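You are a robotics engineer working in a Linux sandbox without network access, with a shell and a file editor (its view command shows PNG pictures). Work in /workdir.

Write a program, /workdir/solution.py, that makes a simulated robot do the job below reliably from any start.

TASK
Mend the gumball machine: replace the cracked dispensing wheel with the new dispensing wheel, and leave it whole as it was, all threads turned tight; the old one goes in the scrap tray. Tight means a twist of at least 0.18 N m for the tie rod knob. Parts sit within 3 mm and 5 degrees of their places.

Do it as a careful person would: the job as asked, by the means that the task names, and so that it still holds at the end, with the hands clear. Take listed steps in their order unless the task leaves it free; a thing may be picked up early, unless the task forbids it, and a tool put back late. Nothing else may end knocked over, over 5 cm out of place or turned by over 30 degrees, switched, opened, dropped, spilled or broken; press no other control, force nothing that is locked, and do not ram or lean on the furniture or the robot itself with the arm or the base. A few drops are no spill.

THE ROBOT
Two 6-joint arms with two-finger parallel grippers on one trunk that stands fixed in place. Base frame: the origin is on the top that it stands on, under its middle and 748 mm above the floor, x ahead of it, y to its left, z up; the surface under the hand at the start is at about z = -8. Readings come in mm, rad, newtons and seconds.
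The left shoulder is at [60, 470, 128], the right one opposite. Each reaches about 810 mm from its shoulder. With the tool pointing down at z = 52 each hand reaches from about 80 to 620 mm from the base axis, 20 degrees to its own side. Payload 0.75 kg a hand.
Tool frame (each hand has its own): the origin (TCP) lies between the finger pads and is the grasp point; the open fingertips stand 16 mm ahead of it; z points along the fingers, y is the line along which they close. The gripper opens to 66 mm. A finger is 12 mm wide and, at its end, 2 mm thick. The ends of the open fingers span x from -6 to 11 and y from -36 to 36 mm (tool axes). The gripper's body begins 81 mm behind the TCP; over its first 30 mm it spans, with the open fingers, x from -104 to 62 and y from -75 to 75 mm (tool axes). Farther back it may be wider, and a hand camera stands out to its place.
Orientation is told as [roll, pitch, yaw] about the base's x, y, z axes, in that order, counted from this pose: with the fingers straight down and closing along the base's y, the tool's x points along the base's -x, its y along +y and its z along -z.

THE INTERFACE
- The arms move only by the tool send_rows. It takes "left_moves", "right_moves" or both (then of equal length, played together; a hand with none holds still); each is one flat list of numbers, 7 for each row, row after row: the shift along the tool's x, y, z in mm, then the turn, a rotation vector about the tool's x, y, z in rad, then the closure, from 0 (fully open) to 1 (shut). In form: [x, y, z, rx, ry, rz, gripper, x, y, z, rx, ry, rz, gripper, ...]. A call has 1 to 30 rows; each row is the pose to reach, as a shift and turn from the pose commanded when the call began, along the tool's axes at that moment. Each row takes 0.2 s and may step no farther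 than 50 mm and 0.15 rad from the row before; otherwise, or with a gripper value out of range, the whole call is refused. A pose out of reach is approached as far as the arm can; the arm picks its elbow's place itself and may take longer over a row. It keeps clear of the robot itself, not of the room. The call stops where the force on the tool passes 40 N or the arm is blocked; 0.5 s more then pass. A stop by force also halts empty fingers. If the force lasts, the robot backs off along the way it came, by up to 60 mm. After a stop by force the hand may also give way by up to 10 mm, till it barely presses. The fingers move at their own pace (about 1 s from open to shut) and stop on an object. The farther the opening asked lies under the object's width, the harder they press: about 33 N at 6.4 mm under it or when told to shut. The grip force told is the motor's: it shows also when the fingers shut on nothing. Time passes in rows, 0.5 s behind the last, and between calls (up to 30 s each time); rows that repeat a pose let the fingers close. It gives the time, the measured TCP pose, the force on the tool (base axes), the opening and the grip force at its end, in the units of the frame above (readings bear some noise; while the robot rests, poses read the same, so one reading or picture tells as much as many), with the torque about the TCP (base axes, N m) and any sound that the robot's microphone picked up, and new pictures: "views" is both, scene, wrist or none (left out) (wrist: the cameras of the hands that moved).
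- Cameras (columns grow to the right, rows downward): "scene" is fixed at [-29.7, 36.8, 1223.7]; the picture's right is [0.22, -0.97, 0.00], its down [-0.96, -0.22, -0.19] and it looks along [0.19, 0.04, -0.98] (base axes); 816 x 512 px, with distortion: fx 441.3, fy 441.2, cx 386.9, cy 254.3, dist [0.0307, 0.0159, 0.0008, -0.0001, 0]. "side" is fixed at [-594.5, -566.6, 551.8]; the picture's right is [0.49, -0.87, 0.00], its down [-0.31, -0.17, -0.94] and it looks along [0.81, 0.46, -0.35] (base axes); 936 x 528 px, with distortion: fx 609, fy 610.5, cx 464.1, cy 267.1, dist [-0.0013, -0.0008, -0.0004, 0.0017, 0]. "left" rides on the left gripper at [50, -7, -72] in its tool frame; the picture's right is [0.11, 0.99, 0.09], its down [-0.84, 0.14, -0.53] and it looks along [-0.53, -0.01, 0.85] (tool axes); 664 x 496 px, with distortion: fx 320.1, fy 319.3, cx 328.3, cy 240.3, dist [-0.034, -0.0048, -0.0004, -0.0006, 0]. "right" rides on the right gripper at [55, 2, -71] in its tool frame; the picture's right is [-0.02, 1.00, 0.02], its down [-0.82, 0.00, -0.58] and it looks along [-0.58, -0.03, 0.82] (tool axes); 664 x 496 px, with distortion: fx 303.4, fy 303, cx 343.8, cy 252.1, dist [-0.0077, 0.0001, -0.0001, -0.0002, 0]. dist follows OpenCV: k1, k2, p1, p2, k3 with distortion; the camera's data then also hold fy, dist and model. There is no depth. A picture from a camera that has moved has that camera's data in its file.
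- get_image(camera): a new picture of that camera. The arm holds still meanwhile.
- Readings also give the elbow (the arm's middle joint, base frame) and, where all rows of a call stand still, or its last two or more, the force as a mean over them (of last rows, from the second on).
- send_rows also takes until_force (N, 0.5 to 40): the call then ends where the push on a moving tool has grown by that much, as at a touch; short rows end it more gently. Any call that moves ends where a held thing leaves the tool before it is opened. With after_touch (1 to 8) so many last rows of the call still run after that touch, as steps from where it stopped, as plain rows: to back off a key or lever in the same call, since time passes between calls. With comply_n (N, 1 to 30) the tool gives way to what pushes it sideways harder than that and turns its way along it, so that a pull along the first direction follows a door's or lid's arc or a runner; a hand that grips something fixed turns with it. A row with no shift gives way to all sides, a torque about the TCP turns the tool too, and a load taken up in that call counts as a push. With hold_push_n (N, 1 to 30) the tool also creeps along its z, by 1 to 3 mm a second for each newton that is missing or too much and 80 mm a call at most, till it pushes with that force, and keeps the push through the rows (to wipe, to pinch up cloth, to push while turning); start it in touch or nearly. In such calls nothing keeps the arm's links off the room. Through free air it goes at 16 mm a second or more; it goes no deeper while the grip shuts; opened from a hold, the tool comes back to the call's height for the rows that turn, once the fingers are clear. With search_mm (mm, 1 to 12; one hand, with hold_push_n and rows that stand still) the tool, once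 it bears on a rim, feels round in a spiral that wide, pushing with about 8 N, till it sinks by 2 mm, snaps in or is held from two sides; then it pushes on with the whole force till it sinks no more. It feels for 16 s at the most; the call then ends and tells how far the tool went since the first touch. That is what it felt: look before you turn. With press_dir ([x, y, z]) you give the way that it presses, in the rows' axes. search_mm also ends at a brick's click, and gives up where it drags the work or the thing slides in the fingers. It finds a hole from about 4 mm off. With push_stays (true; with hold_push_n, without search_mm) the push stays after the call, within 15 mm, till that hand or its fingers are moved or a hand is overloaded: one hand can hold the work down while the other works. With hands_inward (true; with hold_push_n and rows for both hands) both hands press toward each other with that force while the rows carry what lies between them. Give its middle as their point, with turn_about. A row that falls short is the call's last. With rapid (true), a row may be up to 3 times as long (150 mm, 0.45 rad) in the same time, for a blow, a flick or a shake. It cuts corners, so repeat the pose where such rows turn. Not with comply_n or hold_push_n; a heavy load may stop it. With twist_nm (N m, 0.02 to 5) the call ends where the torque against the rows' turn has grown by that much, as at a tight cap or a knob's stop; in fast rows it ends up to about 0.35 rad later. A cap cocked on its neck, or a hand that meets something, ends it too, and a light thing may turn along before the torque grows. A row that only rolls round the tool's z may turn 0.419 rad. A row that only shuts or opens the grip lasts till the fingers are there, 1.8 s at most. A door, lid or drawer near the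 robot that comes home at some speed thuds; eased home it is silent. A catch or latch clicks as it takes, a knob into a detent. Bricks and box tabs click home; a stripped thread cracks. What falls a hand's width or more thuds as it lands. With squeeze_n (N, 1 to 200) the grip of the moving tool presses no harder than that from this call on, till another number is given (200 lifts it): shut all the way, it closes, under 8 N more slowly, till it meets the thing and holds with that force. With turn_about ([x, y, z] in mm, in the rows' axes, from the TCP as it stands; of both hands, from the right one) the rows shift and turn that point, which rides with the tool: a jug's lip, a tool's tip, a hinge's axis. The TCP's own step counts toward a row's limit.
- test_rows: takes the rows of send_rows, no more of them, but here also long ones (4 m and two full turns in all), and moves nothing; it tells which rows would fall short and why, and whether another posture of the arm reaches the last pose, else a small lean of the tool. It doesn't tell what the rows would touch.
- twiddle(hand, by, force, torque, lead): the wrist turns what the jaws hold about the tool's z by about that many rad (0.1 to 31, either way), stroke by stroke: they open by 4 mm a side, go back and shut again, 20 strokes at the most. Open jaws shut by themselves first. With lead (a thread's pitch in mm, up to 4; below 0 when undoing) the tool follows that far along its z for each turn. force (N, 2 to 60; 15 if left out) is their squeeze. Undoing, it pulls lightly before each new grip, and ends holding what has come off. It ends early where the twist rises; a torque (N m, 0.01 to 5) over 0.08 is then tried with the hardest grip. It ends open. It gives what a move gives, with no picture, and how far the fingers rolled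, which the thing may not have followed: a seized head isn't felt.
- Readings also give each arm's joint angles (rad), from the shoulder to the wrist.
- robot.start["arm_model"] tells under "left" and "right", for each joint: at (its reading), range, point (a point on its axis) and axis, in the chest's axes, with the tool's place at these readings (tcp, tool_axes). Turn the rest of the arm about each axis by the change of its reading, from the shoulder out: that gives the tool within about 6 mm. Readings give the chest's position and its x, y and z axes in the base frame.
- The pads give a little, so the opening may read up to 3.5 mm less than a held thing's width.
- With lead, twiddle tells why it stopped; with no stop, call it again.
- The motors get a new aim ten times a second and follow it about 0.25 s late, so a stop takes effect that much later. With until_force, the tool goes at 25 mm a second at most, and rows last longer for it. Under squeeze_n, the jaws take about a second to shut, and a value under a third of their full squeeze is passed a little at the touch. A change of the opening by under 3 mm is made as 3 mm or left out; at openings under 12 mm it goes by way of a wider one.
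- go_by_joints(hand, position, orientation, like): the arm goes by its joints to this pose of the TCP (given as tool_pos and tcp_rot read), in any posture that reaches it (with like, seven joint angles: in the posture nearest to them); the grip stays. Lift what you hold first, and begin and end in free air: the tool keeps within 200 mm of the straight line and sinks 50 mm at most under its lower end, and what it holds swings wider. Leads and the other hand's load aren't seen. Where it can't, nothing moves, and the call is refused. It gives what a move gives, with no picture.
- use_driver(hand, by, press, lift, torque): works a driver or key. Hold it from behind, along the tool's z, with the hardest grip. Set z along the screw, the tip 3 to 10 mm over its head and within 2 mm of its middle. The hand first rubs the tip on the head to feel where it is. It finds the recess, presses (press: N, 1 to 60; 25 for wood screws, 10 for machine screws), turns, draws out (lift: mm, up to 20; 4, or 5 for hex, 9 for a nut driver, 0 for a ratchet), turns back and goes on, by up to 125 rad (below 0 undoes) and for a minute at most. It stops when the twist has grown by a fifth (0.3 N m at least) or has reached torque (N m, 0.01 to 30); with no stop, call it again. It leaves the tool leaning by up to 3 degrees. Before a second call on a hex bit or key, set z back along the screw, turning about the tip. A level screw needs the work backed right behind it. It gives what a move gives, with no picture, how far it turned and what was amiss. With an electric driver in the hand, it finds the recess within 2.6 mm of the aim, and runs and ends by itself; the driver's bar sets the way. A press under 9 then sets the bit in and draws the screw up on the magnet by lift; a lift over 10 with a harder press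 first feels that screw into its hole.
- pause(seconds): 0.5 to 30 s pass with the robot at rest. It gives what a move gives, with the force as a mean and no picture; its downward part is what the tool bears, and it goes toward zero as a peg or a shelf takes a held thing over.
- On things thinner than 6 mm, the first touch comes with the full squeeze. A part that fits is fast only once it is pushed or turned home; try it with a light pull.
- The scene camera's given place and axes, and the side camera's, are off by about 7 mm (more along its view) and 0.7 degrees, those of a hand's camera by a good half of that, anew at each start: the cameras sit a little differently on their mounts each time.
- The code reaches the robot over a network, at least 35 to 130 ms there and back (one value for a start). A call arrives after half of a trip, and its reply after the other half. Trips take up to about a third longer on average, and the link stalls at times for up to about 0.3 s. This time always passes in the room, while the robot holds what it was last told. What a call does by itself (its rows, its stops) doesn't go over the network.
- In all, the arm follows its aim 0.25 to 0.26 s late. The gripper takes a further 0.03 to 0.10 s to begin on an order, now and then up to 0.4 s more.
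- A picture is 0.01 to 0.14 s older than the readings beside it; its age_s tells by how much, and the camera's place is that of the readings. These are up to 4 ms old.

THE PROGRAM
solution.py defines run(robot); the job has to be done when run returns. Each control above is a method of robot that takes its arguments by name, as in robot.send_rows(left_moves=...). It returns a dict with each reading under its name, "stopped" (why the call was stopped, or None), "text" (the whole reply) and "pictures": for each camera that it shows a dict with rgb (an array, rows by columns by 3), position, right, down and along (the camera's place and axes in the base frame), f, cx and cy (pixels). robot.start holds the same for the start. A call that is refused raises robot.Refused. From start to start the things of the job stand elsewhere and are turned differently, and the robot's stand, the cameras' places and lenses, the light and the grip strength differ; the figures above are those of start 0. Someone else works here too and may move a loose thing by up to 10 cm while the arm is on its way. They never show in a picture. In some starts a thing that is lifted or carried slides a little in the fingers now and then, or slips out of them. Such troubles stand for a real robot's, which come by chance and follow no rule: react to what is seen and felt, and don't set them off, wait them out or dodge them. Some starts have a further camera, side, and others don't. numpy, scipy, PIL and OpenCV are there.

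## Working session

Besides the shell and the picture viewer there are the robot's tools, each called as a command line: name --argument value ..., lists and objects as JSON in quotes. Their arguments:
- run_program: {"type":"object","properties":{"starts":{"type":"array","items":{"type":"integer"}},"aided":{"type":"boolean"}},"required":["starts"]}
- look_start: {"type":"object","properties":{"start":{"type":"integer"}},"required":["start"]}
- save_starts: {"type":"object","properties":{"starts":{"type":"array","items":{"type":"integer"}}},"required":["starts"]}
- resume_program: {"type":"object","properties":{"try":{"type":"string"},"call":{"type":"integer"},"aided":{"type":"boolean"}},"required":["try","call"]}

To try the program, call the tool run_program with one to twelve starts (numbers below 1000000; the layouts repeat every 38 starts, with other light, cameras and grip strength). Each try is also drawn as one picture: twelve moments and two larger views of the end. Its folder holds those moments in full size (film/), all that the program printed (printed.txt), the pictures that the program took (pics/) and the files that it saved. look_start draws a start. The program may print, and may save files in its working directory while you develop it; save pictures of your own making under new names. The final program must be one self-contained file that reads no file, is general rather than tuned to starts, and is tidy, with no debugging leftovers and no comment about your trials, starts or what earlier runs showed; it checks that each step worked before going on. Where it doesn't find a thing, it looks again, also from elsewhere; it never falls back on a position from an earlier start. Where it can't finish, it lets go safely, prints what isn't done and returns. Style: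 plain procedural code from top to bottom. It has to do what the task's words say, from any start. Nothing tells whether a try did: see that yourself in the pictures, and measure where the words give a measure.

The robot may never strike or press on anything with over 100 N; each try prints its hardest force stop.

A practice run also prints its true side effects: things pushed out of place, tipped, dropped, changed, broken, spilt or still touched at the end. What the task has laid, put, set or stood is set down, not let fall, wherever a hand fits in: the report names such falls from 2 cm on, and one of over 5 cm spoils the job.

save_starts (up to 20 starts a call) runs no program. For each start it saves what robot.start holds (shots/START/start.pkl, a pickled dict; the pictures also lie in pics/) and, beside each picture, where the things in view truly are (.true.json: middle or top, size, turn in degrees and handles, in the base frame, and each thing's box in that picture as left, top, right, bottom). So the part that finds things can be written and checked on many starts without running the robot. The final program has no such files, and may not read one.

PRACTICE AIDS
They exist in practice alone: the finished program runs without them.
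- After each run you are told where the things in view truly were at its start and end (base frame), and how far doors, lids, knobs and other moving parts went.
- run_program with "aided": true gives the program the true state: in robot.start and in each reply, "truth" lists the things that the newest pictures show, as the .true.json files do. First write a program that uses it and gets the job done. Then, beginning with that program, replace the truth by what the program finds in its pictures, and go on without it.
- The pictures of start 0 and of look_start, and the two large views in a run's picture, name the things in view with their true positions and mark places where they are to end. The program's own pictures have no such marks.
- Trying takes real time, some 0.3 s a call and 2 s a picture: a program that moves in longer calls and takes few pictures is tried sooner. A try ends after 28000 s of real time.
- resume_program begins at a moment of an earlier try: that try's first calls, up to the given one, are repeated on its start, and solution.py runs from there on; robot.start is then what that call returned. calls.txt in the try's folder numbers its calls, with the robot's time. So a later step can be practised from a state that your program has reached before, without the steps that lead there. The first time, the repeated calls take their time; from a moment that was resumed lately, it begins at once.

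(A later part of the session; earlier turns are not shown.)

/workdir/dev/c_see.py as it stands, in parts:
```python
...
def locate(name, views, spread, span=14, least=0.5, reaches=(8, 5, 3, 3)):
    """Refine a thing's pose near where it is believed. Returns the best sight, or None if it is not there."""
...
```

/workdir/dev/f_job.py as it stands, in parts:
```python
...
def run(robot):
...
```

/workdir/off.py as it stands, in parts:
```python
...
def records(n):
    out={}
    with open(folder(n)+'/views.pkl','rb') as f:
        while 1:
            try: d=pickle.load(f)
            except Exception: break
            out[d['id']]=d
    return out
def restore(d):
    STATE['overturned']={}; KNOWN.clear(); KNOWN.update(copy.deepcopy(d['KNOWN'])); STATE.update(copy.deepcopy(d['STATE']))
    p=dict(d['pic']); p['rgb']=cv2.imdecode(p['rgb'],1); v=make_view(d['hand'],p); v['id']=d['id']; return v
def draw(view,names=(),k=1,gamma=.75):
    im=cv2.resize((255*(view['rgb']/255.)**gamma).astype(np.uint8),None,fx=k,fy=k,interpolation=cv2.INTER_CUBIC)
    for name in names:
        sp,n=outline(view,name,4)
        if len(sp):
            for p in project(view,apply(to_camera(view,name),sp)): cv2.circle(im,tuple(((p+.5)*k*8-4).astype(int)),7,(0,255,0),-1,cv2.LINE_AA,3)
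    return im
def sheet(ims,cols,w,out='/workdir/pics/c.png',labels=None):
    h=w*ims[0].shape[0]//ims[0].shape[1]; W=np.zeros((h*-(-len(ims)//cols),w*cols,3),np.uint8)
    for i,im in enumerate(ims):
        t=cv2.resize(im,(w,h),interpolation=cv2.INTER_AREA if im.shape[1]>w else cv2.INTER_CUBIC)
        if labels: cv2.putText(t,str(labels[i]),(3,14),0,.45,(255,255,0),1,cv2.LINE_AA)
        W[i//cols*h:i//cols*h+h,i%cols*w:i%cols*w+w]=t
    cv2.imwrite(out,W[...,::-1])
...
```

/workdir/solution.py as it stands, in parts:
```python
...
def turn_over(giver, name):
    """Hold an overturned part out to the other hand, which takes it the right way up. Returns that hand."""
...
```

run_program --starts '[200,201,202,203,204,205,206,207,208,209,210,211]' --aided true

```text
start 200: the program ran to its end; ended at 773 s after 425 calls; force stops 0; side effects: gum wheel old was dropped, not set down; picture: runs/050_start200/film.png
truly, at the start (base frame, mm): new dispensing wheel middle [8.0, -307.0, 5.0], turned 22.0 degrees; machine globe middle [168.0, -45.0, 136.0], turned -106.0 degrees; machine lid middle [168.0, -45.0, 192.0], turned -106.0 degrees; tie rod knob middle [168.0, -45.0, 157.0], turned -106.0 degrees; cracked dispensing wheel middle [167.0, -45.0, 85.0], turned -106.0 degrees; gum scrap top [195.0, -310.0, -5.0], turned -90.0 degrees; machine leaflet middle [414.0, -254.0, 120.0], turned -107.0 degrees; scrap tray middle [195.0, -310.0, 7.0], turned -90.0 degrees
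truly, at the end (base frame, mm): new dispensing wheel middle [8.0, -307.0, 5.0], turned 22.0 degrees; machine globe middle [264.0, 172.0, 43.0], turned -78.0 degrees; machine lid middle [103.0, 137.0, 3.0], turned -130.0 degrees; tie rod knob middle [177.0, 296.0, 66.0], turned 115.0 degrees; cracked dispensing wheel middle [216.0, -118.0, 29.0], turned -144.0 degrees; gum scrap top [195.0, -310.0, -5.0], turned -90.0 degrees; scrap tray middle [195.0, -310.0, 7.0], turned -90.0 degrees; machine body middle [163.0, -43.0, 46.0], turned -106.0 degrees; machine leaflet middle [414.0, -254.0, 120.0], turned -107.0 degrees
The old wheel slipped out of the fingers.
Stopped: the old wheel is nowhere to be seen. Not done: scrapping the cracked wheel, fitting the new wheel, putting the globe back, putting the lid back, screwing the tie rod tight.

start 201: the program ran to its end; ended at 499 s after 348 calls; force stops 0; side effects: none; picture: runs/050_start201/film.png
truly, at the start (base frame, mm): new dispensing wheel middle [115.0, -177.0, 9.0], turned 174.0 degrees; machine globe middle [198.0, -43.0, 156.0], turned -98.0 degrees; machine lid middle [198.0, -43.0, 220.0], turned -98.0 degrees; tie rod knob middle [198.0, -43.0, 180.0], turned -98.0 degrees; cracked dispensing wheel middle [198.0, -43.0, 99.0], turned -98.0 degrees; gum scrap top [227.0, -323.0, -2.0], turned -81.0 degrees; machine leaflet middle [456.0, -354.0, 125.0], turned -100.0 degrees; scrap tray middle [227.0, -323.0, 10.0], turned -81.0 degrees; machine body middle [193.0, -42.0, 56.0], turned -98.0 degrees
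truly, at the end (base frame, mm): 
The old wheel slipped out of the fingers.
The new wheel slipped out of the fingers.
Stopped: the new wheel cannot be gripped. Not done: fitting the new wheel, putting the globe back, putting the lid back, screwing the tie rod tight.

start 202: the program ran to its end; ended at 747 s after 532 calls; force stops 0; side effects: none; picture: runs/050_start202/film.png
truly, at the start (base frame, mm): new dispensing wheel middle [63.0, -213.0, 10.0], turned 47.0 degrees; machine globe middle [153.0, -6.0, 163.0], turned -87.0 degrees; machine lid middle [153.0, -6.0, 228.0], turned -87.0 degrees; tie rod knob middle [153.0, -6.0, 187.0], turned -87.0 degrees; cracked dispensing wheel middle [153.0, -6.0, 103.0], turned -87.0 degrees; gum scrap top [205.0, -257.0, -2.0], turned -84.0 degrees; machine leaflet middle [455.0, -170.0, 136.0], turned -86.0 degrees; scrap tray middle [205.0, -257.0, 12.0], turned -84.0 degrees
truly, at the end (base frame, mm): new dispensing wheel middle [152.0, -6.0, 103.0], turned 32.0 degrees; machine globe middle [152.0, -3.0, 163.0], turned -88.0 degrees; machine lid middle [153.0, -4.0, 228.0], turned -83.0 degrees; tie rod knob middle [152.0, -5.0, 187.0], turned 155.0 degrees; cracked dispensing wheel middle [207.0, -256.0, 14.0], turned -110.0 degrees; gum scrap top [205.0, -257.0, -2.0], turned -84.0 degrees; scrap tray middle [205.0, -257.0, 13.0], turned -84.0 degrees; machine body middle [147.0, -5.0, 59.0], turned -88.0 degrees
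The old wheel slipped out of the fingers.
The new wheel slipped out of the fingers.
The new wheel slipped out of the fingers.
The lid slipped out of the fingers.
The machine is mended.

start 203: the program ran to its end; ended at 941 s after 691 calls; force stops 0; side effects: none; picture: runs/050_start203/film.png
truly, at the start (base frame, mm): new dispensing wheel middle [178.0, -137.0, 5.0], turned 77.0 degrees; machine globe middle [185.0, 35.0, 140.0], turned -91.0 degrees; machine lid middle [185.0, 35.0, 199.0], turned -91.0 degrees; tie rod knob middle [185.0, 35.0, 162.0], turned -91.0 degrees; cracked dispensing wheel middle [184.0, 35.0, 87.0], turned -91.0 degrees; gum scrap top [30.0, -230.0, -6.0], turned 110.0 degrees; machine leaflet middle [506.0, -234.0, 128.0], turned -84.0 degrees; machine body middle [180.0, 36.0, 48.0], turned -91.0 degrees; scrap tray middle [30.0, -230.0, 8.0], turned 110.0 degrees
truly, at the end (base frame, mm): new dispensing wheel middle [187.0, 38.0, 87.0], turned 29.0 degrees; machine globe middle [186.0, 38.0, 140.0], turned -92.0 degrees; machine lid middle [186.0, 38.0, 199.0], turned -90.0 degrees; tie rod knob middle [187.0, 38.0, 162.0], turned -114.0 degrees; cracked dispensing wheel middle [14.0, -235.0, 9.0], turned -140.0 degrees; gum scrap top [14.0, -235.0, -6.0], turned 108.0 degrees; scrap tray middle [14.0, -235.0, 8.0], turned 108.0 degrees; machine body middle [182.0, 38.0, 48.0], turned -90.0 degrees
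The old wheel slipped out of the fingers.
The new wheel slipped out of the fingers.
The lid slipped out of the fingers.
The machine is mended.

start 204: the program ran to its end; ended at 699 s after 520 calls; force stops 0; side effects: none; picture: runs/050_start204/film.png
truly, at the start (base frame, mm): new dispensing wheel middle [33.0, -113.0, 9.0], turned 80.0 degrees; machine globe middle [185.0, 52.0, 148.0], turned -102.0 degrees; machine lid middle [185.0, 52.0, 208.0], turned -102.0 degrees; tie rod knob middle [185.0, 52.0, 170.0], turned -102.0 degrees; cracked dispensing wheel middle [185.0, 52.0, 94.0], turned -102.0 degrees; gum scrap top [188.0, -181.0, -2.0], turned -95.0 degrees; machine leaflet middle [457.0, -103.0, 120.0], turned -87.0 degrees; scrap tray middle [188.0, -181.0, 11.0], turned -95.0 degrees; machine body middle [180.0, 53.0, 53.0], turned -102.0 degrees
truly, at the end (base frame, mm): new dispensing wheel middle [185.0, 54.0, 94.0], turned 139.0 degrees; machine globe middle [186.0, 52.0, 148.0], turned -101.0 degrees; machine lid middle [186.0, 52.0, 208.0], turned -70.0 degrees; tie rod knob middle [185.0, 53.0, 170.0], turned 75.0 degrees; cracked dispensing wheel middle [186.0, -182.0, 13.0], turned -109.0 degrees; gum scrap top [188.0, -181.0, -2.0], turned -95.0 degrees; scrap tray middle [188.0, -181.0, 11.0], turned -95.0 degrees; machine body middle [180.0, 54.0, 53.0], turned -102.0 degrees
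The old wheel slipped out of the fingers.
The new wheel slipped out of the fingers.
The lid slipped out of the fingers.
The machine is mended.

start 205: the program ran to its end; ended at 703 s after 530 calls; force stops 0; side effects: none; picture: runs/050_start205/film.png
truly, at the start (base frame, mm): new dispensing wheel middle [100.0, -312.0, 13.0], turned -18.0 degrees; machine globe middle [193.0, -19.0, 151.0], turned -86.0 degrees; machine lid middle [193.0, -19.0, 211.0], turned -86.0 degrees; tie rod knob middle [193.0, -19.0, 174.0], turned -86.0 degrees; cracked dispensing wheel middle [193.0, -19.0, 98.0], turned -86.0 degrees; gum scrap top [250.0, -305.0, 2.0], turned -84.0 degrees; machine leaflet middle [494.0, -287.0, 141.0], turned -72.0 degrees; scrap tray middle [250.0, -305.0, 16.0], turned -84.0 degrees
truly, at the end (base frame, mm): new dispensing wheel middle [193.0, -19.0, 98.0], turned 35.0 degrees; machine globe middle [193.0, -17.0, 151.0], turned -86.0 degrees; machine lid middle [192.0, -18.0, 211.0], turned -86.0 degrees; tie rod knob middle [192.0, -19.0, 174.0], turned 101.0 degrees; cracked dispensing wheel middle [248.0, -307.0, 17.0], turned -121.0 degrees; gum scrap top [250.0, -305.0, 2.0], turned -84.0 degrees; scrap tray middle [250.0, -305.0, 16.0], turned -84.0 degrees; machine body middle [187.0, -19.0, 57.0], turned -86.0 degrees; machine leaflet middle [494.0, -287.0, 141.0], turned -72.0 degrees
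The old wheel slipped out of the fingers.
The new wheel slipped out of the fingers.
The lid slipped out of the fingers.
The machine is mended.

start 206: the program ran to its end; ended at 755 s after 552 calls; force stops 0; side effects: none; picture: runs/050_start206/film.png
truly, at the start (base frame, mm): new dispensing wheel middle [81.0, -197.0, 13.0], turned -18.0 degrees; machine globe middle [188.0, -8.0, 159.0], turned -74.0 degrees; machine lid middle [188.0, -8.0, 221.0], turned -74.0 degrees; tie rod knob middle [188.0, -8.0, 182.0], turned -74.0 degrees; cracked dispensing wheel middle [188.0, -8.0, 102.0], turned -74.0 degrees; gum scrap top [223.0, -235.0, 2.0], turned -98.0 degrees; scrap tray middle [223.0, -235.0, 16.0], turned -98.0 degrees; machine leaflet middle [536.0, -185.0, 130.0], turned -103.0 degrees; machine body middle [184.0, -10.0, 60.0], turned -74.0 degrees
truly, at the end (base frame, mm): new dispensing wheel middle [186.0, -6.0, 102.0], turned -78.0 degrees; machine globe middle [186.0, -4.0, 159.0], turned -81.0 degrees; machine lid middle [186.0, -4.0, 221.0], turned -79.0 degrees; tie rod knob middle [187.0, -5.0, 182.0], turned 62.0 degrees; cracked dispensing wheel middle [224.0, -234.0, 17.0], turned -61.0 degrees; gum scrap top [223.0, -235.0, 2.0], turned -98.0 degrees; scrap tray middle [223.0, -235.0, 16.0], turned -98.0 degrees; machine body middle [181.0, -6.0, 60.0], turned -77.0 degrees
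The old wheel slipped out of the fingers.
The new wheel slipped out of the fingers.
The lid slipped out of the fingers.
The machine is mended.

start 207: the program ran to its end; ended at 812 s after 575 calls; force stops 0; side effects: none; picture: runs/050_start207/film.png
truly, at the start (base frame, mm): new dispensing wheel middle [75.0, -295.0, 9.0], turned -79.0 degrees; machine globe middle [186.0, -59.0, 153.0], turned -89.0 degrees; machine lid middle [186.0, -59.0, 216.0], turned -89.0 degrees; tie rod knob middle [186.0, -59.0, 177.0], turned -89.0 degrees; cracked dispensing wheel middle [186.0, -59.0, 97.0], turned -89.0 degrees; gum scrap top [257.0, -300.0, -3.0], turned -89.0 degrees; scrap tray middle [257.0, -300.0, 11.0], turned -89.0 degrees; machine leaflet middle [512.0, -236.0, 120.0], turned -96.0 degrees
truly, at the end (base frame, mm): 
The old wheel slipped out of the fingers.
The new wheel slipped out of the fingers.
The lid slipped out of the fingers.
The machine is mended.

start 208: the program ran to its end; ended at 731 s after 542 calls; force stops 0; side effects: none; picture: runs/050_start208/film.png
truly, at the start (base frame, mm): new dispensing wheel middle [52.0, -177.0, 14.0], turned 152.0 degrees; machine globe middle [199.0, -15.0, 162.0], turned -99.0 degrees; machine lid middle [199.0, -15.0, 225.0], turned -99.0 degrees; tie rod knob middle [199.0, -15.0, 186.0], turned -99.0 degrees; cracked dispensing wheel middle [199.0, -15.0, 104.0], turned -99.0 degrees; gum scrap top [203.0, -188.0, 3.0], turned -88.0 degrees; machine leaflet middle [501.0, -277.0, 138.0], turned -87.0 degrees; scrap tray middle [203.0, -188.0, 17.0], turned -88.0 degrees; machine body middle [194.0, -14.0, 61.0], turned -99.0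 degrees
truly, at the end (base frame, mm): new dispensing wheel middle [201.0, -13.0, 104.0], turned 21.0 degrees; machine globe middle [200.0, -11.0, 162.0], turned -100.0 degrees; machine lid middle [199.0, -12.0, 225.0], turned -105.0 degrees; tie rod knob middle [200.0, -13.0, 186.0], turned 129.0 degrees; cracked dispensing wheel middle [202.0, -191.0, 18.0], turned -98.0 degrees; gum scrap top [204.0, -190.0, 3.0], turned -87.0 degrees; scrap tray middle [204.0, -190.0, 17.0], turned -87.0 degrees; machine body middle [194.0, -12.0, 61.0], turned -99.0 degrees
The old wheel slipped out of the fingers.
The new wheel slipped out of the fingers.
The lid slipped out of the fingers.
The machine is mended.

start 209: the program ran to its end; ended at 728 s after 539 calls; force stops 0; side effects: none; picture: runs/050_start209/film.png
truly, at the start (base frame, mm): new dispensing wheel middle [46.0, -164.0, 9.0], turned 178.0 degrees; machine globe middle [160.0, 10.0, 151.0], turned -79.0 degrees; machine lid middle [160.0, 10.0, 213.0], turned -79.0 degrees; tie rod knob middle [160.0, 10.0, 174.0], turned -79.0 degrees; cracked dispensing wheel middle [160.0, 10.0, 95.0], turned -79.0 degrees; gum scrap top [174.0, -266.0, -2.0], turned -89.0 degrees; machine leaflet middle [471.0, -270.0, 136.0], turned -86.0 degrees; scrap tray middle [174.0, -266.0, 12.0], turned -89.0 degrees
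truly, at the end (base frame, mm): new dispensing wheel middle [163.0, 9.0, 95.0], turned 161.0 degrees; machine globe middle [163.0, 7.0, 151.0], turned -79.0 degrees; machine lid middle [162.0, 8.0, 213.0], turned -75.0 degrees; tie rod knob middle [162.0, 8.0, 174.0], turned 33.0 degrees; cracked dispensing wheel middle [176.0, -263.0, 13.0], turned -80.0 degrees; gum scrap top [174.0, -266.0, -2.0], turned -89.0 degrees; scrap tray middle [174.0, -266.0, 12.0], turned -89.0 degrees; machine body middle [157.0, 7.0, 54.0], turned -79.0 degrees; machine leaflet middle [471.0, -270.0, 136.0], turned -86.0 degrees
The old wheel slipped out of the fingers.
The new wheel slipped out of the fingers.
The lid slipped out of the fingers.
The machine is mended.

start 210: the program ran to its end; ended at 535 s after 415 calls; force stops 0; side effects: none; picture: runs/050_start210/film.png
truly, at the start (base frame, mm): new dispensing wheel middle [142.0, -109.0, 11.0], turned -126.0 degrees; machine globe middle [180.0, 14.0, 152.0], turned -89.0 degrees; machine lid middle [180.0, 14.0, 214.0], turned -89.0 degrees; tie rod knob middle [180.0, 14.0, 176.0], turned -89.0 degrees; cracked dispensing wheel middle [179.0, 14.0, 97.0], turned -89.0 degrees; gum scrap top [181.0, -263.0, -1.0], turned -105.0 degrees; machine leaflet middle [410.0, -277.0, 123.0], turned -82.0 degrees; scrap tray middle [181.0, -263.0, 13.0], turned -105.0 degrees; machine body middle [175.0, 14.0, 56.0], turned -89.0 degrees
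truly, at the end (base frame, mm): new dispensing wheel middle [180.0, 14.0, 97.0], turned -87.0 degrees; machine globe middle [182.0, 14.0, 152.0], turned -100.0 degrees; machine lid middle [115.0, 179.0, 9.0], turned 141.0 degrees; tie rod knob middle [222.0, 322.0, 77.0], turned 136.0 degrees; cracked dispensing wheel middle [180.0, -264.0, 14.0], turned -101.0 degrees; gum scrap top [181.0, -263.0, -1.0], turned -105.0 degrees; scrap tray middle [181.0, -263.0, 13.0], turned -105.0 degrees; machine body middle [176.0, 14.0, 56.0], turned -88.0 degrees; machine leaflet middle [410.0, -277.0, 123.0], turned -82.0 degrees
The old wheel slipped out of the fingers.
The new wheel slipped out of the fingers.
The lid slipped out of the fingers.
Stopped: the machine cannot be made out. Not done: putting the lid back, screwing the tie rod tight.

start 211: the program ran to its end; ended at 810 s after 565 calls; force stops 0; side effects: none; picture: runs/050_start211/film.png
truly, at the start (base frame, mm): new dispensing wheel middle [72.0, -291.0, 12.0], turned -24.0 degrees; machine globe middle [143.0, -14.0, 147.0], turned -88.0 degrees; machine lid middle [143.0, -14.0, 205.0], turned -88.0 degrees; tie rod knob middle [143.0, -14.0, 169.0], turned -88.0 degrees; cracked dispensing wheel middle [142.0, -14.0, 94.0], turned -88.0 degrees; gum scrap top [187.0, -292.0, 2.0], turned -91.0 degrees; machine leaflet middle [447.0, -317.0, 121.0], turned -91.0 degrees; scrap tray middle [187.0, -292.0, 15.0], turned -91.0 degrees
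truly, at the end (base frame, mm): new dispensing wheel middle [136.0, 1.0, 94.0], turned 17.0 degrees; machine globe middle [135.0, 2.0, 147.0], turned -103.0 degrees; machine lid middle [136.0, 2.0, 205.0], turned 168.0 degrees; tie rod knob middle [135.0, 1.0, 169.0], turned 163.0 degrees; cracked dispensing wheel middle [186.0, -292.0, 16.0], turned -110.0 degrees; gum scrap top [188.0, -292.0, 2.0], turned -91.0 degrees; scrap tray middle [188.0, -292.0, 15.0], turned -91.0 degrees; machine body middle [130.0, 2.0, 55.0], turned -103.0 degrees; machine leaflet middle [447.0, -317.0, 121.0], turned -91.0 degrees
The old wheel slipped out of the fingers.
The new wheel slipped out of the fingers.
The lid slipped out of the fingers.
The machine is mended.
```

```bash
cd /workdir; cp bak/solution_036.py solution.py; grep -c "turn_over(" runs/050_*/log.txt | tr '\n' ' '; echo; grep -v " \. [lr] " runs/050_start210/log.txt | tail -36 | cut -c1-180
```

```text
runs/050_start200/log.txt:0 runs/050_start201/log.txt:0 runs/050_start202/log.txt:0 runs/050_start203/log.txt:0 runs/050_start204/log.txt:0 runs/050_start205/log.txt:0 runs/050_start206/log.txt:0 runs/050_start207/log.txt:0 runs/050_start208/log.txt:0 runs/050_start209/log.txt:0 runs/050_start210/log.txt:1 runs/050_start211/log.txt:1 
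 482.7 #374        travel(left P[ 99.5 213.6  65.9] h-1.08 l0.45)
 486.2 #376        recognize(lid v376 ) -> None [116.4 182.1 -3.8 | 0.0 0.0 -20.3 | 0.925 1.00 1.00]
 486.2 #376        recognize(lid v376 ) -> sight(1.00 n90) OVT [114.9 188.0 -4.8 | 0.0 0.0 -20.3 | 0.925 1.00 1.00]
 486.2 #376      sight_machine(left)
 486.2 #377        watch_machine(right) -> sight(0.86 n49) [176.6 18.8 -3.9 | 0.0 0.0 1.6 | 0.925 1.00 1.00]
 486.2 #377        travel(left P[137.4 151.  179.3] h-1.32 l0.60)
 488.6 #379        locate(machine v379  20) -> sight(0.90 n104) [177.1 18.5 -4.3 | 0.0 0.0 2.4 | 0.925 1.00 1.00]
 488.6 #379    find_again -> left 
 488.6 #379    take(left lid)
 488.6 #379      travel(left P[130.4 219.1  69.5] h-0.93 l0.15)
 491.9 #381      recognize(lid v381 ) -> sight(0.99 n76) OVT [114.7 188.7 -4.6 | 0.0 0.0 -20.3 | 0.925 1.00 1.00]
 491.9 #381      settle(left P[141.  205.3  45.8] h-0.93 l0.15 2.00)
 493.3 #382      settle(left P[141.  205.3  29.8] h-0.93 l0.15 1.10 5.00)
 499.1 #388    take -> True 
 499.1 #388    lift(left lid)
 500.2 #389    turn_over(left lid)
 500.2 #389      sight_machine(right)
 500.2 #389        travel(left P[104.  300.7 330. ] h-1.32 l0.12)
 503.6 #391        watch_machine(left) -> sight(0.63 n26) [73.1 137.2 -4.3 | 0.0 0.0 -19.5 | 0.925 1.00 1.00]
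 503.6 #391        travel(right P[ 61.6 -67.4 222.3] h1.55 l0.60)
 506.9 #393        locate(machine v393  20) -> None [73.1 137.2 -4.3 | 0.0 0.0 -19.5 | 0.925 1.00 1.00]
 506.9 #393        travel(right P[106.6   3.3 182.1] h1.85 l0.60)
 508.8 #395        locate(machine v395  20) -> None [73.1 137.2 -4.3 | 0.0 0.0 -19.5 | 0.925 1.00 1.00]
 508.8 #395        travel(right P[-14.  -96.6 249.1] h1.25 l0.60)
 512.3 #397        locate(machine v397  20) -> None [73.1 137.2 -4.3 | 0.0 0.0 -19.5 | 0.925 1.00 1.00]
 512.3 #397  put(left lid    8)
 512.3 #397    travel(left P[139.5 206.3  46.2] h-0.94 l0.15)
 515.7 #398    settle(left P[139.5 206.3  46.2] h-0.94 l0.15 6.00)
 518.0 #402    locate(lid v402  20 0.45 ) -> sight(0.98 n85) OVT [115.7 189.2 10.5 | -0.6 -5.0 -19.9 | 0.925 1.00 1.00] ERR [-6.4  5.3  0.4] yaw 141.0 tilt 177
 518.0 #402    locate(lid v402  20 0.45 ) -> sight(0.98 n84) OVT [115.5 189.0 10.1 | -0.7 -4.5 -19.9 | 0.925 1.00 1.00] ERR [-6.5  5.2  0. ] yaw 141.0 tilt 177
 518.0 #402    locate(lid v402  20 0.45 ) -> sight(0.95 n84) OVT [115.1 188.7 9.4 | -0.9 -3.3 -19.9 | 0.925 1.00 1.00] ERR [-6.6  4.9 -0.7] yaw 141.0 tilt 177
 518.0 #402    settle(left P[142.1 204.5  44.4] h-0.93 l0.11 3.00 5.00 [  6.63 -29.38  34.33])
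 518.0 #402    settle(left P[142.1 204.5  35.4] h-0.93 l0.11 0.80 5.00 [  6.63 -29.38  34.33])
 529.3 #413  travel(left P[ 66.9 295.2 330. ] h-1.53 l0.12)
 532.1 #414  travel(right P[  63.8 -294.9  330. ] h1.55 l0.12)
 534.7 #415  END cpu 32
```

```bash
cd /workdir && grep -A60 "DROP new" runs/050_start201/log.txt | cut -c1-180
```

```text
 418.8 #287          DROP new wheel [ 197. -138.  158.] machine [201. -42.] tray [ 224. -327.]
 420.0 #288    . r n1 P[ 200.1 -134.   191.2] h0.95 l0.30 F[-0.3, -1.1, -0.4] T[-0.06, 0.08, 0.02] gap 50.5 gf 0 
 422.3 #289    . r n8 P[ 180.  -163.   225.1] h0.96 l0.29 F[1.8, 4.6, 1.5] T[0.08, -0.01, 0.07] gap 50.5 gf 0 
 422.3 #289    find_again(right new wheel)
 424.3 #291          . r n5 P[ 185.7 -112.   187.4] h1.25 l0.30 F[-1.5, -3.4, -1.5] T[-0.06, -0.01, -0.04] gap 66.1 gf 0 
 425.9 #293        . r n4 P[ 187.9 -104.   177. ] h1.26 l0.45 F[1.1, 4.1, 0.3] T[-0.06, 0.01, -0.04] gap 66.1 gf 0 
 425.9 #294      lies_on_machine(right new wheel) -> sight(0.67 n153) [194.6 -68.1 115.1 | -1.0 -0.1 76.9 | 0.961 1.00 1.00]
 425.9 #294    find_again -> right 
 425.9 #294    take(right new wheel)
 425.9 #294      travel(right P[ 183.7 -100.1  183.4] h1.25 l0.30)
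 430.1 #295        . r n4 P[ 184.3 -101.4  185.4] h1.24 l0.30 F[1.5, 1.1, 1.4] T[-0.04, 0.03, 0.02] gap 51.0 gf 0 
 430.1 #296      recognize(new wheel v296 ) -> sight(0.64 n138) [194.0 -65.4 117.7 | 0.0 0.0 68.7 | 0.961 1.00 1.00]
 430.1 #296      settle(right P[188.9 -80.7 156.9] h1.25 l0.30 2.00)
 432.1 #297        . r n5 P[188.7 -80.4 156.1] h1.25 l0.30 F[-0.8, -5.4, -0.7] T[-0.06, 0.04, 0.05] gap 51.0 gf 0 
 432.1 #297      settle(right P[194.3 -64.6 150.9] h1.25 l0.30 1.10 5.00)
 433.5 #298        . r n4 P[194.5 -63.9 149.7] h1.25 l0.30 F[-1.3, -4.5, -1.2] T[-0.02, -0.01, -0.04] gap 51.0 gf 0 
 434.9 #299      . r n1 P[193.8 -62.7 149.4] h1.25 l0.30 F[-1.3, -2.6, -0.3] T[-0.03, 0.06, -0.04] gap 0.0 gf 26 
 436.4 #300      . r n1 P[194.4 -61.4 150.9] h1.25 l0.30 F[0.1, -1.8, -0.6] T[-0.09, 0.05, -0.01] gap 50.5 gf 0 
 438.4 #301      . r n7 P[183.1 -99.2 181.9] h1.25 l0.29 F[-0.7, -0.5, -2.9] T[0.06, -0.03, 0.03] gap 50.5 gf 0 
 438.4 #301      travel(right P[183.3 -97.8 185.9] h1.25 l0.30)
 439.9 #302        . r n3 P[185.1 -97.9 189.6] h1.25 l0.31 F[0.1, 1.4, 1.9] T[-0.06, 0.01, -0.03] gap 50.5 gf 0 
 439.9 #303      recognize(new wheel v303 ) -> sight(0.63 n153) [194.2 -65.2 119.0 | 0.0 0.0 63.2 | 0.961 1.00 1.00]
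 439.9 #303      settle(right P[189.1 -80.5 158.2] h1.25 l0.30 2.00)
 441.9 #304        . r n5 P[190.  -82.  156.6] h1.25 l0.30 F[0.1, -0.6, 1.5] T[-0.08, 0.0, 0.01] gap 50.5 gf 0 
 441.9 #304      settle(right P[194.4 -64.4 152.2] h1.25 l0.30 1.10 5.00)
 443.3 #305        . r n4 P[193.8 -66.9 148.4] h1.25 l0.29 F[-1.0, -3.9, -1.5] T[-0.09, 0.04, 0.06] gap 50.5 gf 0 
 444.1 #306        . r n1 P[195.  -62.8 153. ] h1.25 l0.30 F[-0.3, -2.1, -2.8] T[0.03, 0.0, -0.02] gap 50.5 gf 0 
 445.0 #307        . r n1 P[194.9 -62.7 152.1] h1.26 l0.30 F[2.8, 5.2, -0.2] T[-0.07, -0.01, -0.04] gap 50.5 gf 0 
 445.8 #308        . r n1 P[194.2 -64.1 152.3] h1.26 l0.30 F[1.7, 3.9, 1.0] T[0.0, -0.07, 0.03] gap 50.5 gf 0 
 447.2 #309      . r n1 P[193.2 -65.9 151.8] h1.25 l0.29 F[1.1, 2.3, -0.2] T[-0.05, 0.03, 0.07] gap 0.0 gf 26 
 448.6 #310      . r n1 P[193.3 -65.9 151.8] h1.25 l0.29 F[0.7, 2.9, 0.2] T[-0.05, 0.05, 0.03] gap 51.0 gf 0 
 450.5 #311      . r n6 P[182.8 -96.7 187.4] h1.26 l0.31 F[-0.4, 0.5, -3.2] T[0.03, -0.07, 0.01] gap 51.0 gf 0 
 450.5 #311      travel(right P[183.4 -97.6 187.2] h1.25 l0.30)
 451.9 #312        . r n3 P[184.5 -97.5 190.5] h1.25 l0.31 F[-0.1, 0.2, 1.6] T[-0.05, 0.0, 0.07] gap 51.0 gf 0 
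 451.9 #313      recognize(new wheel v313 ) -> sight(0.65 n153) [193.9 -64.9 119.4 | 0.0 0.0 64.1 | 0.961 1.00 1.00]
 451.9 #313      settle(right P[188.8 -80.3 158.7] h1.25 l0.30 2.00)
 453.9 #314        . r n5 P[189.5 -80.3 158.6] h1.25 l0.30 F[0.0, 0.8, 1.5] T[-0.05, 0.01, 0.05] gap 51.0 gf 0 
 453.9 #314      settle(right P[194.2 -64.1 152.7] h1.25 l0.30 1.10 5.00)
 455.3 #315        . r n4 P[193.7 -64.6 151.6] h1.25 l0.30 F[-0.6, -5.9, -0.5] T[-0.06, 0.01, -0.03] gap 51.0 gf 0 
 456.8 #316      . r n1 P[192.6 -63.2 151.5] h1.25 l0.30 F[-1.3, -3.7, -0.4] T[-0.07, -0.04, -0.05] gap 0.0 gf 25 
 458.2 #317      . r n1 P[193.9 -62.1 152.5] h1.26 l0.30 F[-1.2, -3.7, -0.6] T[0.04, -0.05, -0.06] gap 51.3 gf 0 
 460.1 #318      . r n6 P[181.8 -98.1 184.8] h1.25 l0.29 F[0.6, -0.4, -1.4] T[0.03, -0.07, -0.01] gap 51.3 gf 0 
 460.1 #318      travel(right P[183.2 -97.4 187.7] h1.25 l0.30)
 461.9 #319        . r n3 P[181.8 -98.1 190.2] h1.25 l0.31 F[-1.1, -0.1, 2.1] T[-0.02, -0.03, -0.03] gap 51.3 gf 0 
 461.9 #320      recognize(new wheel v320 ) -> sight(0.64 n154) [193.5 -65.4 119.4 | 0.0 0.0 55.1 | 0.961 1.00 1.00]
 461.9 #320      settle(right P[188.4 -80.7 158.7] h1.25 l0.30 2.00)
 463.8 #321        . r n5 P[188.7 -82.1 156.5] h1.25 l0.29 F[-1.0, -0.5, 1.4] T[-0.07, -0.03, -0.04] gap 51.3 gf 0 
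 463.8 #321      settle(right P[193.7 -64.6 152.7] h1.25 l0.30 1.10 5.00)
 465.2 #322        . r n4 P[195.9 -66.2 150.2] h1.25 l0.29 F[0.0, -5.8, -0.5] T[-0.02, 0.04, 0.05] gap 51.3 gf 0 
 466.2 #323        . r n1 P[193.7 -63.4 151.1] h1.25 l0.30 F[0.7, -0.2, -0.8] T[-0.09, -0.01, 0.03] gap 51.3 gf 0 
 467.1 #324        . r n1 P[192.3 -63.5 151.2] h1.25 l0.30 F[1.5, 5.3, 0.9] T[0.03, -0.04, -0.02] gap 51.3 gf 0 
 467.9 #325        . r n1 P[193.3 -65.7 151.9] h1.25 l0.29 F[-0.6, -0.5, -2.4] T[0.04, 0.04, -0.04] gap 51.3 gf 0 
 468.7 #326        . r n1 P[194.  -64.6 152.5] h1.25 l0.30 F[-0.3, 2.2, -2.3] T[-0.06, 0.07, 0.04] gap 51.3 gf 0 
 470.1 #327      . r n1 P[195.6 -63.2 154.5] h1.25 l0.31 F[0.3, 2.0, -1.2] T[-0.04, 0.02, 0.03] gap 0.0 gf 25 
 471.6 #328      . r n1 P[195.6 -63.2 154.5] h1.25 l0.31 F[0.8, 2.5, -0.3] T[-0.06, -0.02, 0.03] gap 51.0 gf 0 
 473.4 #329      . r n6 P[180.4 -98.8 186.2] h1.27 l0.29 F[-0.2, -0.1, -2.8] T[0.04, -0.09, -0.03] gap 51.0 gf 0 
 473.4 #329      travel(right P[182.8 -97.8 187.7] h1.25 l0.30)
 474.9 #330        . r n3 P[183.  -99.8 190.1] h1.25 l0.30 F[-0.3, -0.3, 2.6] T[-0.05, 0.05, 0.01] gap 51.0 gf 0 
 474.9 #331      recognize(new wheel v331 ) -> sight(0.67 n148) [193.6 -65.6 119.2 | 0.0 0.0 69.2 | 0.961 1.00 1.00]
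 474.9 #331      settle(right P[188.5 -81.  158.5] h1.25 l0.30 2.00)
 476.9 #332        . r n5 P[189.8 -82.1 157.6] h1.25 l0.30 F[0.8, 0.1, 2.1] T[-0.06, 0.02, 0.06] gap 51.0 gf 0 
```

```bash
cd /workdir && python - <<'E'
from off import *
ims=[];lab=[]
for r,i,n in (('050_start210',391,['machine']),('050_start201',296,['new wheel'])):
    ims.append(draw(restore(records(r)[i]),n)); lab.append(r)
R=records('050_start200'); ids=[i for i in R if R[i]['hand']=='right' and 'old wheel' in R[i]['KNOWN'] and 'globe' not in R[i]['STATE']['stack']]
print(ids)
import subprocess
print(subprocess.run("grep -A12 DROP runs/050_start200/log.txt | cut -c1-170; grep 'locate(machine\|^.......#[0-9]*  [a-z]' runs/050_start211/log.txt | cut -c1-130",shell=True,capture_output=True,text=True).stdout)
sheet(ims,2,640,labels=lab)
E
```

```text
[220, 224, 225, 227, 239, 241, 243, 245, 247, 249, 251, 253, 255, 257, 284, 286, 288, 290, 292, 294, 296, 298, 300, 302, 304, 323, 325, 327, 329, 331, 333, 335, 337, 339, 341, 343, 345, 369, 371, 373, 375, 377, 379, 381, 383, 385, 387, 389, 391, 393, 395]
 332.2 #235          DROP old wheel [ 198. -238.  132.] machine [162. -46.] tray [ 185. -313.]
 333.2 #236    . r n1 P[ 199.9 -237.4  164.2] h1.05 l0.30 F[3.3, 3.5, 2.1] T[-0.01, 0.03, 0.04] gap 47.6 gf 0 !! ['heard: thud']
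 335.4 #237    . r n8 P[ 182.1 -270.1  198.7] h1.04 l0.29 F[1.1, 2.6, 1.7] T[0.08, -0.07, -0.03] gap 47.6 gf 0 
 335.4 #237    find_again(right old wheel)
 335.4 #237      find_either_way_up(right old wheel)
 335.4 #237        search(old wheel )
 335.4 #237          travel(right P[ 106.7 -301.6  330. ] h1.30 l0.12)
 337.9 #238            . r n8 P[ 107.5 -304.   329.2] h1.30 l0.13 F[1.4, -2.5, -4.0] T[0.04, 0.01, 0.12] gap 65.6 gf 0 
 337.9 #239          recognize(old wheel v239) -> sight(0.60 n63) [359.9 -348.2 -10.9 | 0.0 0.0 -8.1 | 0.859 1.00 1.00] ERR [ 143.9 -230.2  -25.9] yaw -144.0 tilt 75
 337.9 #239          travel(right P[ 248.8 -393.4  330. ] h0.39 l0.12)
 342.6 #240            . r n16 P[ 247.8 -391.6  331.3] h0.40 l0.11 F[-2.8, -0.6, -3.6] T[0.0, 0.01, 0.03] gap 65.6 gf 0 
 342.6 #241          locate(old wheel v241  20) -> sight(0.59 n54) [343.9 -358.8 -11.0 | 0.0 0.0 -9.9 | 0.859 1.00 1.00] ERR [ 127.9 -240.8  -25.9] yaw -144.0 tilt 75
 342.6 #241          travel(right P[  28.7 -298.   330. ] h1.75 l0.11)
   0.0 #0  calibrate()
  55.5 #40  search(tray )
  60.7 #44  search -> sight(0.98 n99) 
  60.7 #44  search(new wheel )
  65.7 #48  search -> sight(0.97 n79) 
  65.7 #48  search(stand )
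  70.2 #52  search -> sight(0.72 n53) 
  70.2 #52  unscrew(right)
  75.6 #56      locate(machine v56  20) -> sight(0.92 n98) [141.2 -13.4 -1.8 | 0.0 0.0 2.2 | 0.878 1.00 1.00]
 185.2 #131  sight_machine(left)
 190.8 #135    locate(machine v135  20) -> sight(0.89 n110) [140.7 -12.9 -1.9 | 0.0 0.0 2.4 | 0.878 1.00 1.00]
 190.8 #135  transfer(left rod )
 233.8 #167  find_free_spot(left globe)
 240.6 #169  find_free_spot -> [300.   140.    -1.35] 
 240.6 #169  find_free_spot(left lid )
 244.3 #171  find_free_spot -> [ 60.   160.    -1.35] 
 244.3 #171  transfer(left lid  [ 60.   160.    -1.35])
 268.6 #192  find_free_spot(left globe)
 272.6 #194  find_free_spot -> [300.   140.    -1.35] 
 272.6 #194  transfer(left globe  [300.   140.    -1.35])
 297.3 #215  sight_tray(right)
 300.1 #217  sight_machine(right)
 306.4 #221    locate(machine v221  20) -> sight(0.97 n182) [141.4 -13.4 -1.8 | 0.0 0.0 2.4 | 0.878 1.00 1.00]
 306.4 #222  recognize(old wheel v222 ) -> sight(0.85 n104) [141.4 -13.6 80.9 | 0.0 0.0 32.0 | 0.878 1.00 1.00] ERR [-0.6 -0.6  1.
 306.4 #222  transfer(right old wheel )
 336.9 #242        locate(machine v242  20) -> sight(0.96 n179) [141.5 -13.2 -2.0 | 0.0 0.0 2.5 | 0.878 1.00 1.00]
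 371.7 #275  sight_machine(right)
 374.8 #278    locate(machine v278  20) -> sight(0.94 n190) [141.6 -13.6 -1.8 | 0.0 0.0 2.5 | 0.878 1.00 1.00]
 374.8 #278  transfer(right new wheel )
 409.9 #297        locate(machine v297  20) -> sight(0.96 n178) [141.2 -13.3 -1.9 | 0.0 0.0 2.5 | 0.878 1.00 1.00]
 440.5 #320  sight_machine(left)
 447.2 #324    locate(machine v324  20) -> sight(0.88 n277) [140.6 -12.8 -1.1 | 0.0 0.0 2.4 | 0.878 1.00 1.00]
 447.2 #324  transfer(left globe )
 471.4 #345  sight_machine(left)
 473.7 #348    locate(machine v348  20) -> sight(0.88 n110) [140.7 -13.0 -1.4 | 0.0 0.0 2.5 | 0.878 1.00 1.00]
 473.7 #348  transfer(left lid )
 504.6 #368        locate(machine v368  20) -> sight(0.90 n112) [140.6 -12.5 -1.7 | 0.0 0.0 2.7 | 0.878 1.00 1.00]
 527.9 #379        locate(machine v379  20) -> sight(0.93 n99) [141.5 -13.4 -2.1 | 0.0 0.0 2.0 | 0.878 1.00 1.00]
 586.7 #408  sight_machine(left)
 592.4 #412    locate(machine v412  20) -> sight(0.92 n110) [140.6 -12.7 -2.0 | 0.0 0.0 2.7 | 0.878 1.00 1.00]
 592.4 #412  transfer(left rod )
 646.5 #456  screw_in(right)
 659.3 #461      locate(machine v461  20) -> sight(0.93 n99) [141.6 -13.0 -2.2 | 0.0 0.0 2.0 | 0.878 1.00 1.00]
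 806.8 #564  screw_in -> True 
 806.8 #564  travel(right P[  90.8 -297.7  330. ] h1.39 l0.12)
<stdin>:8: SyntaxWarning: invalid escape sequence '\|'
```

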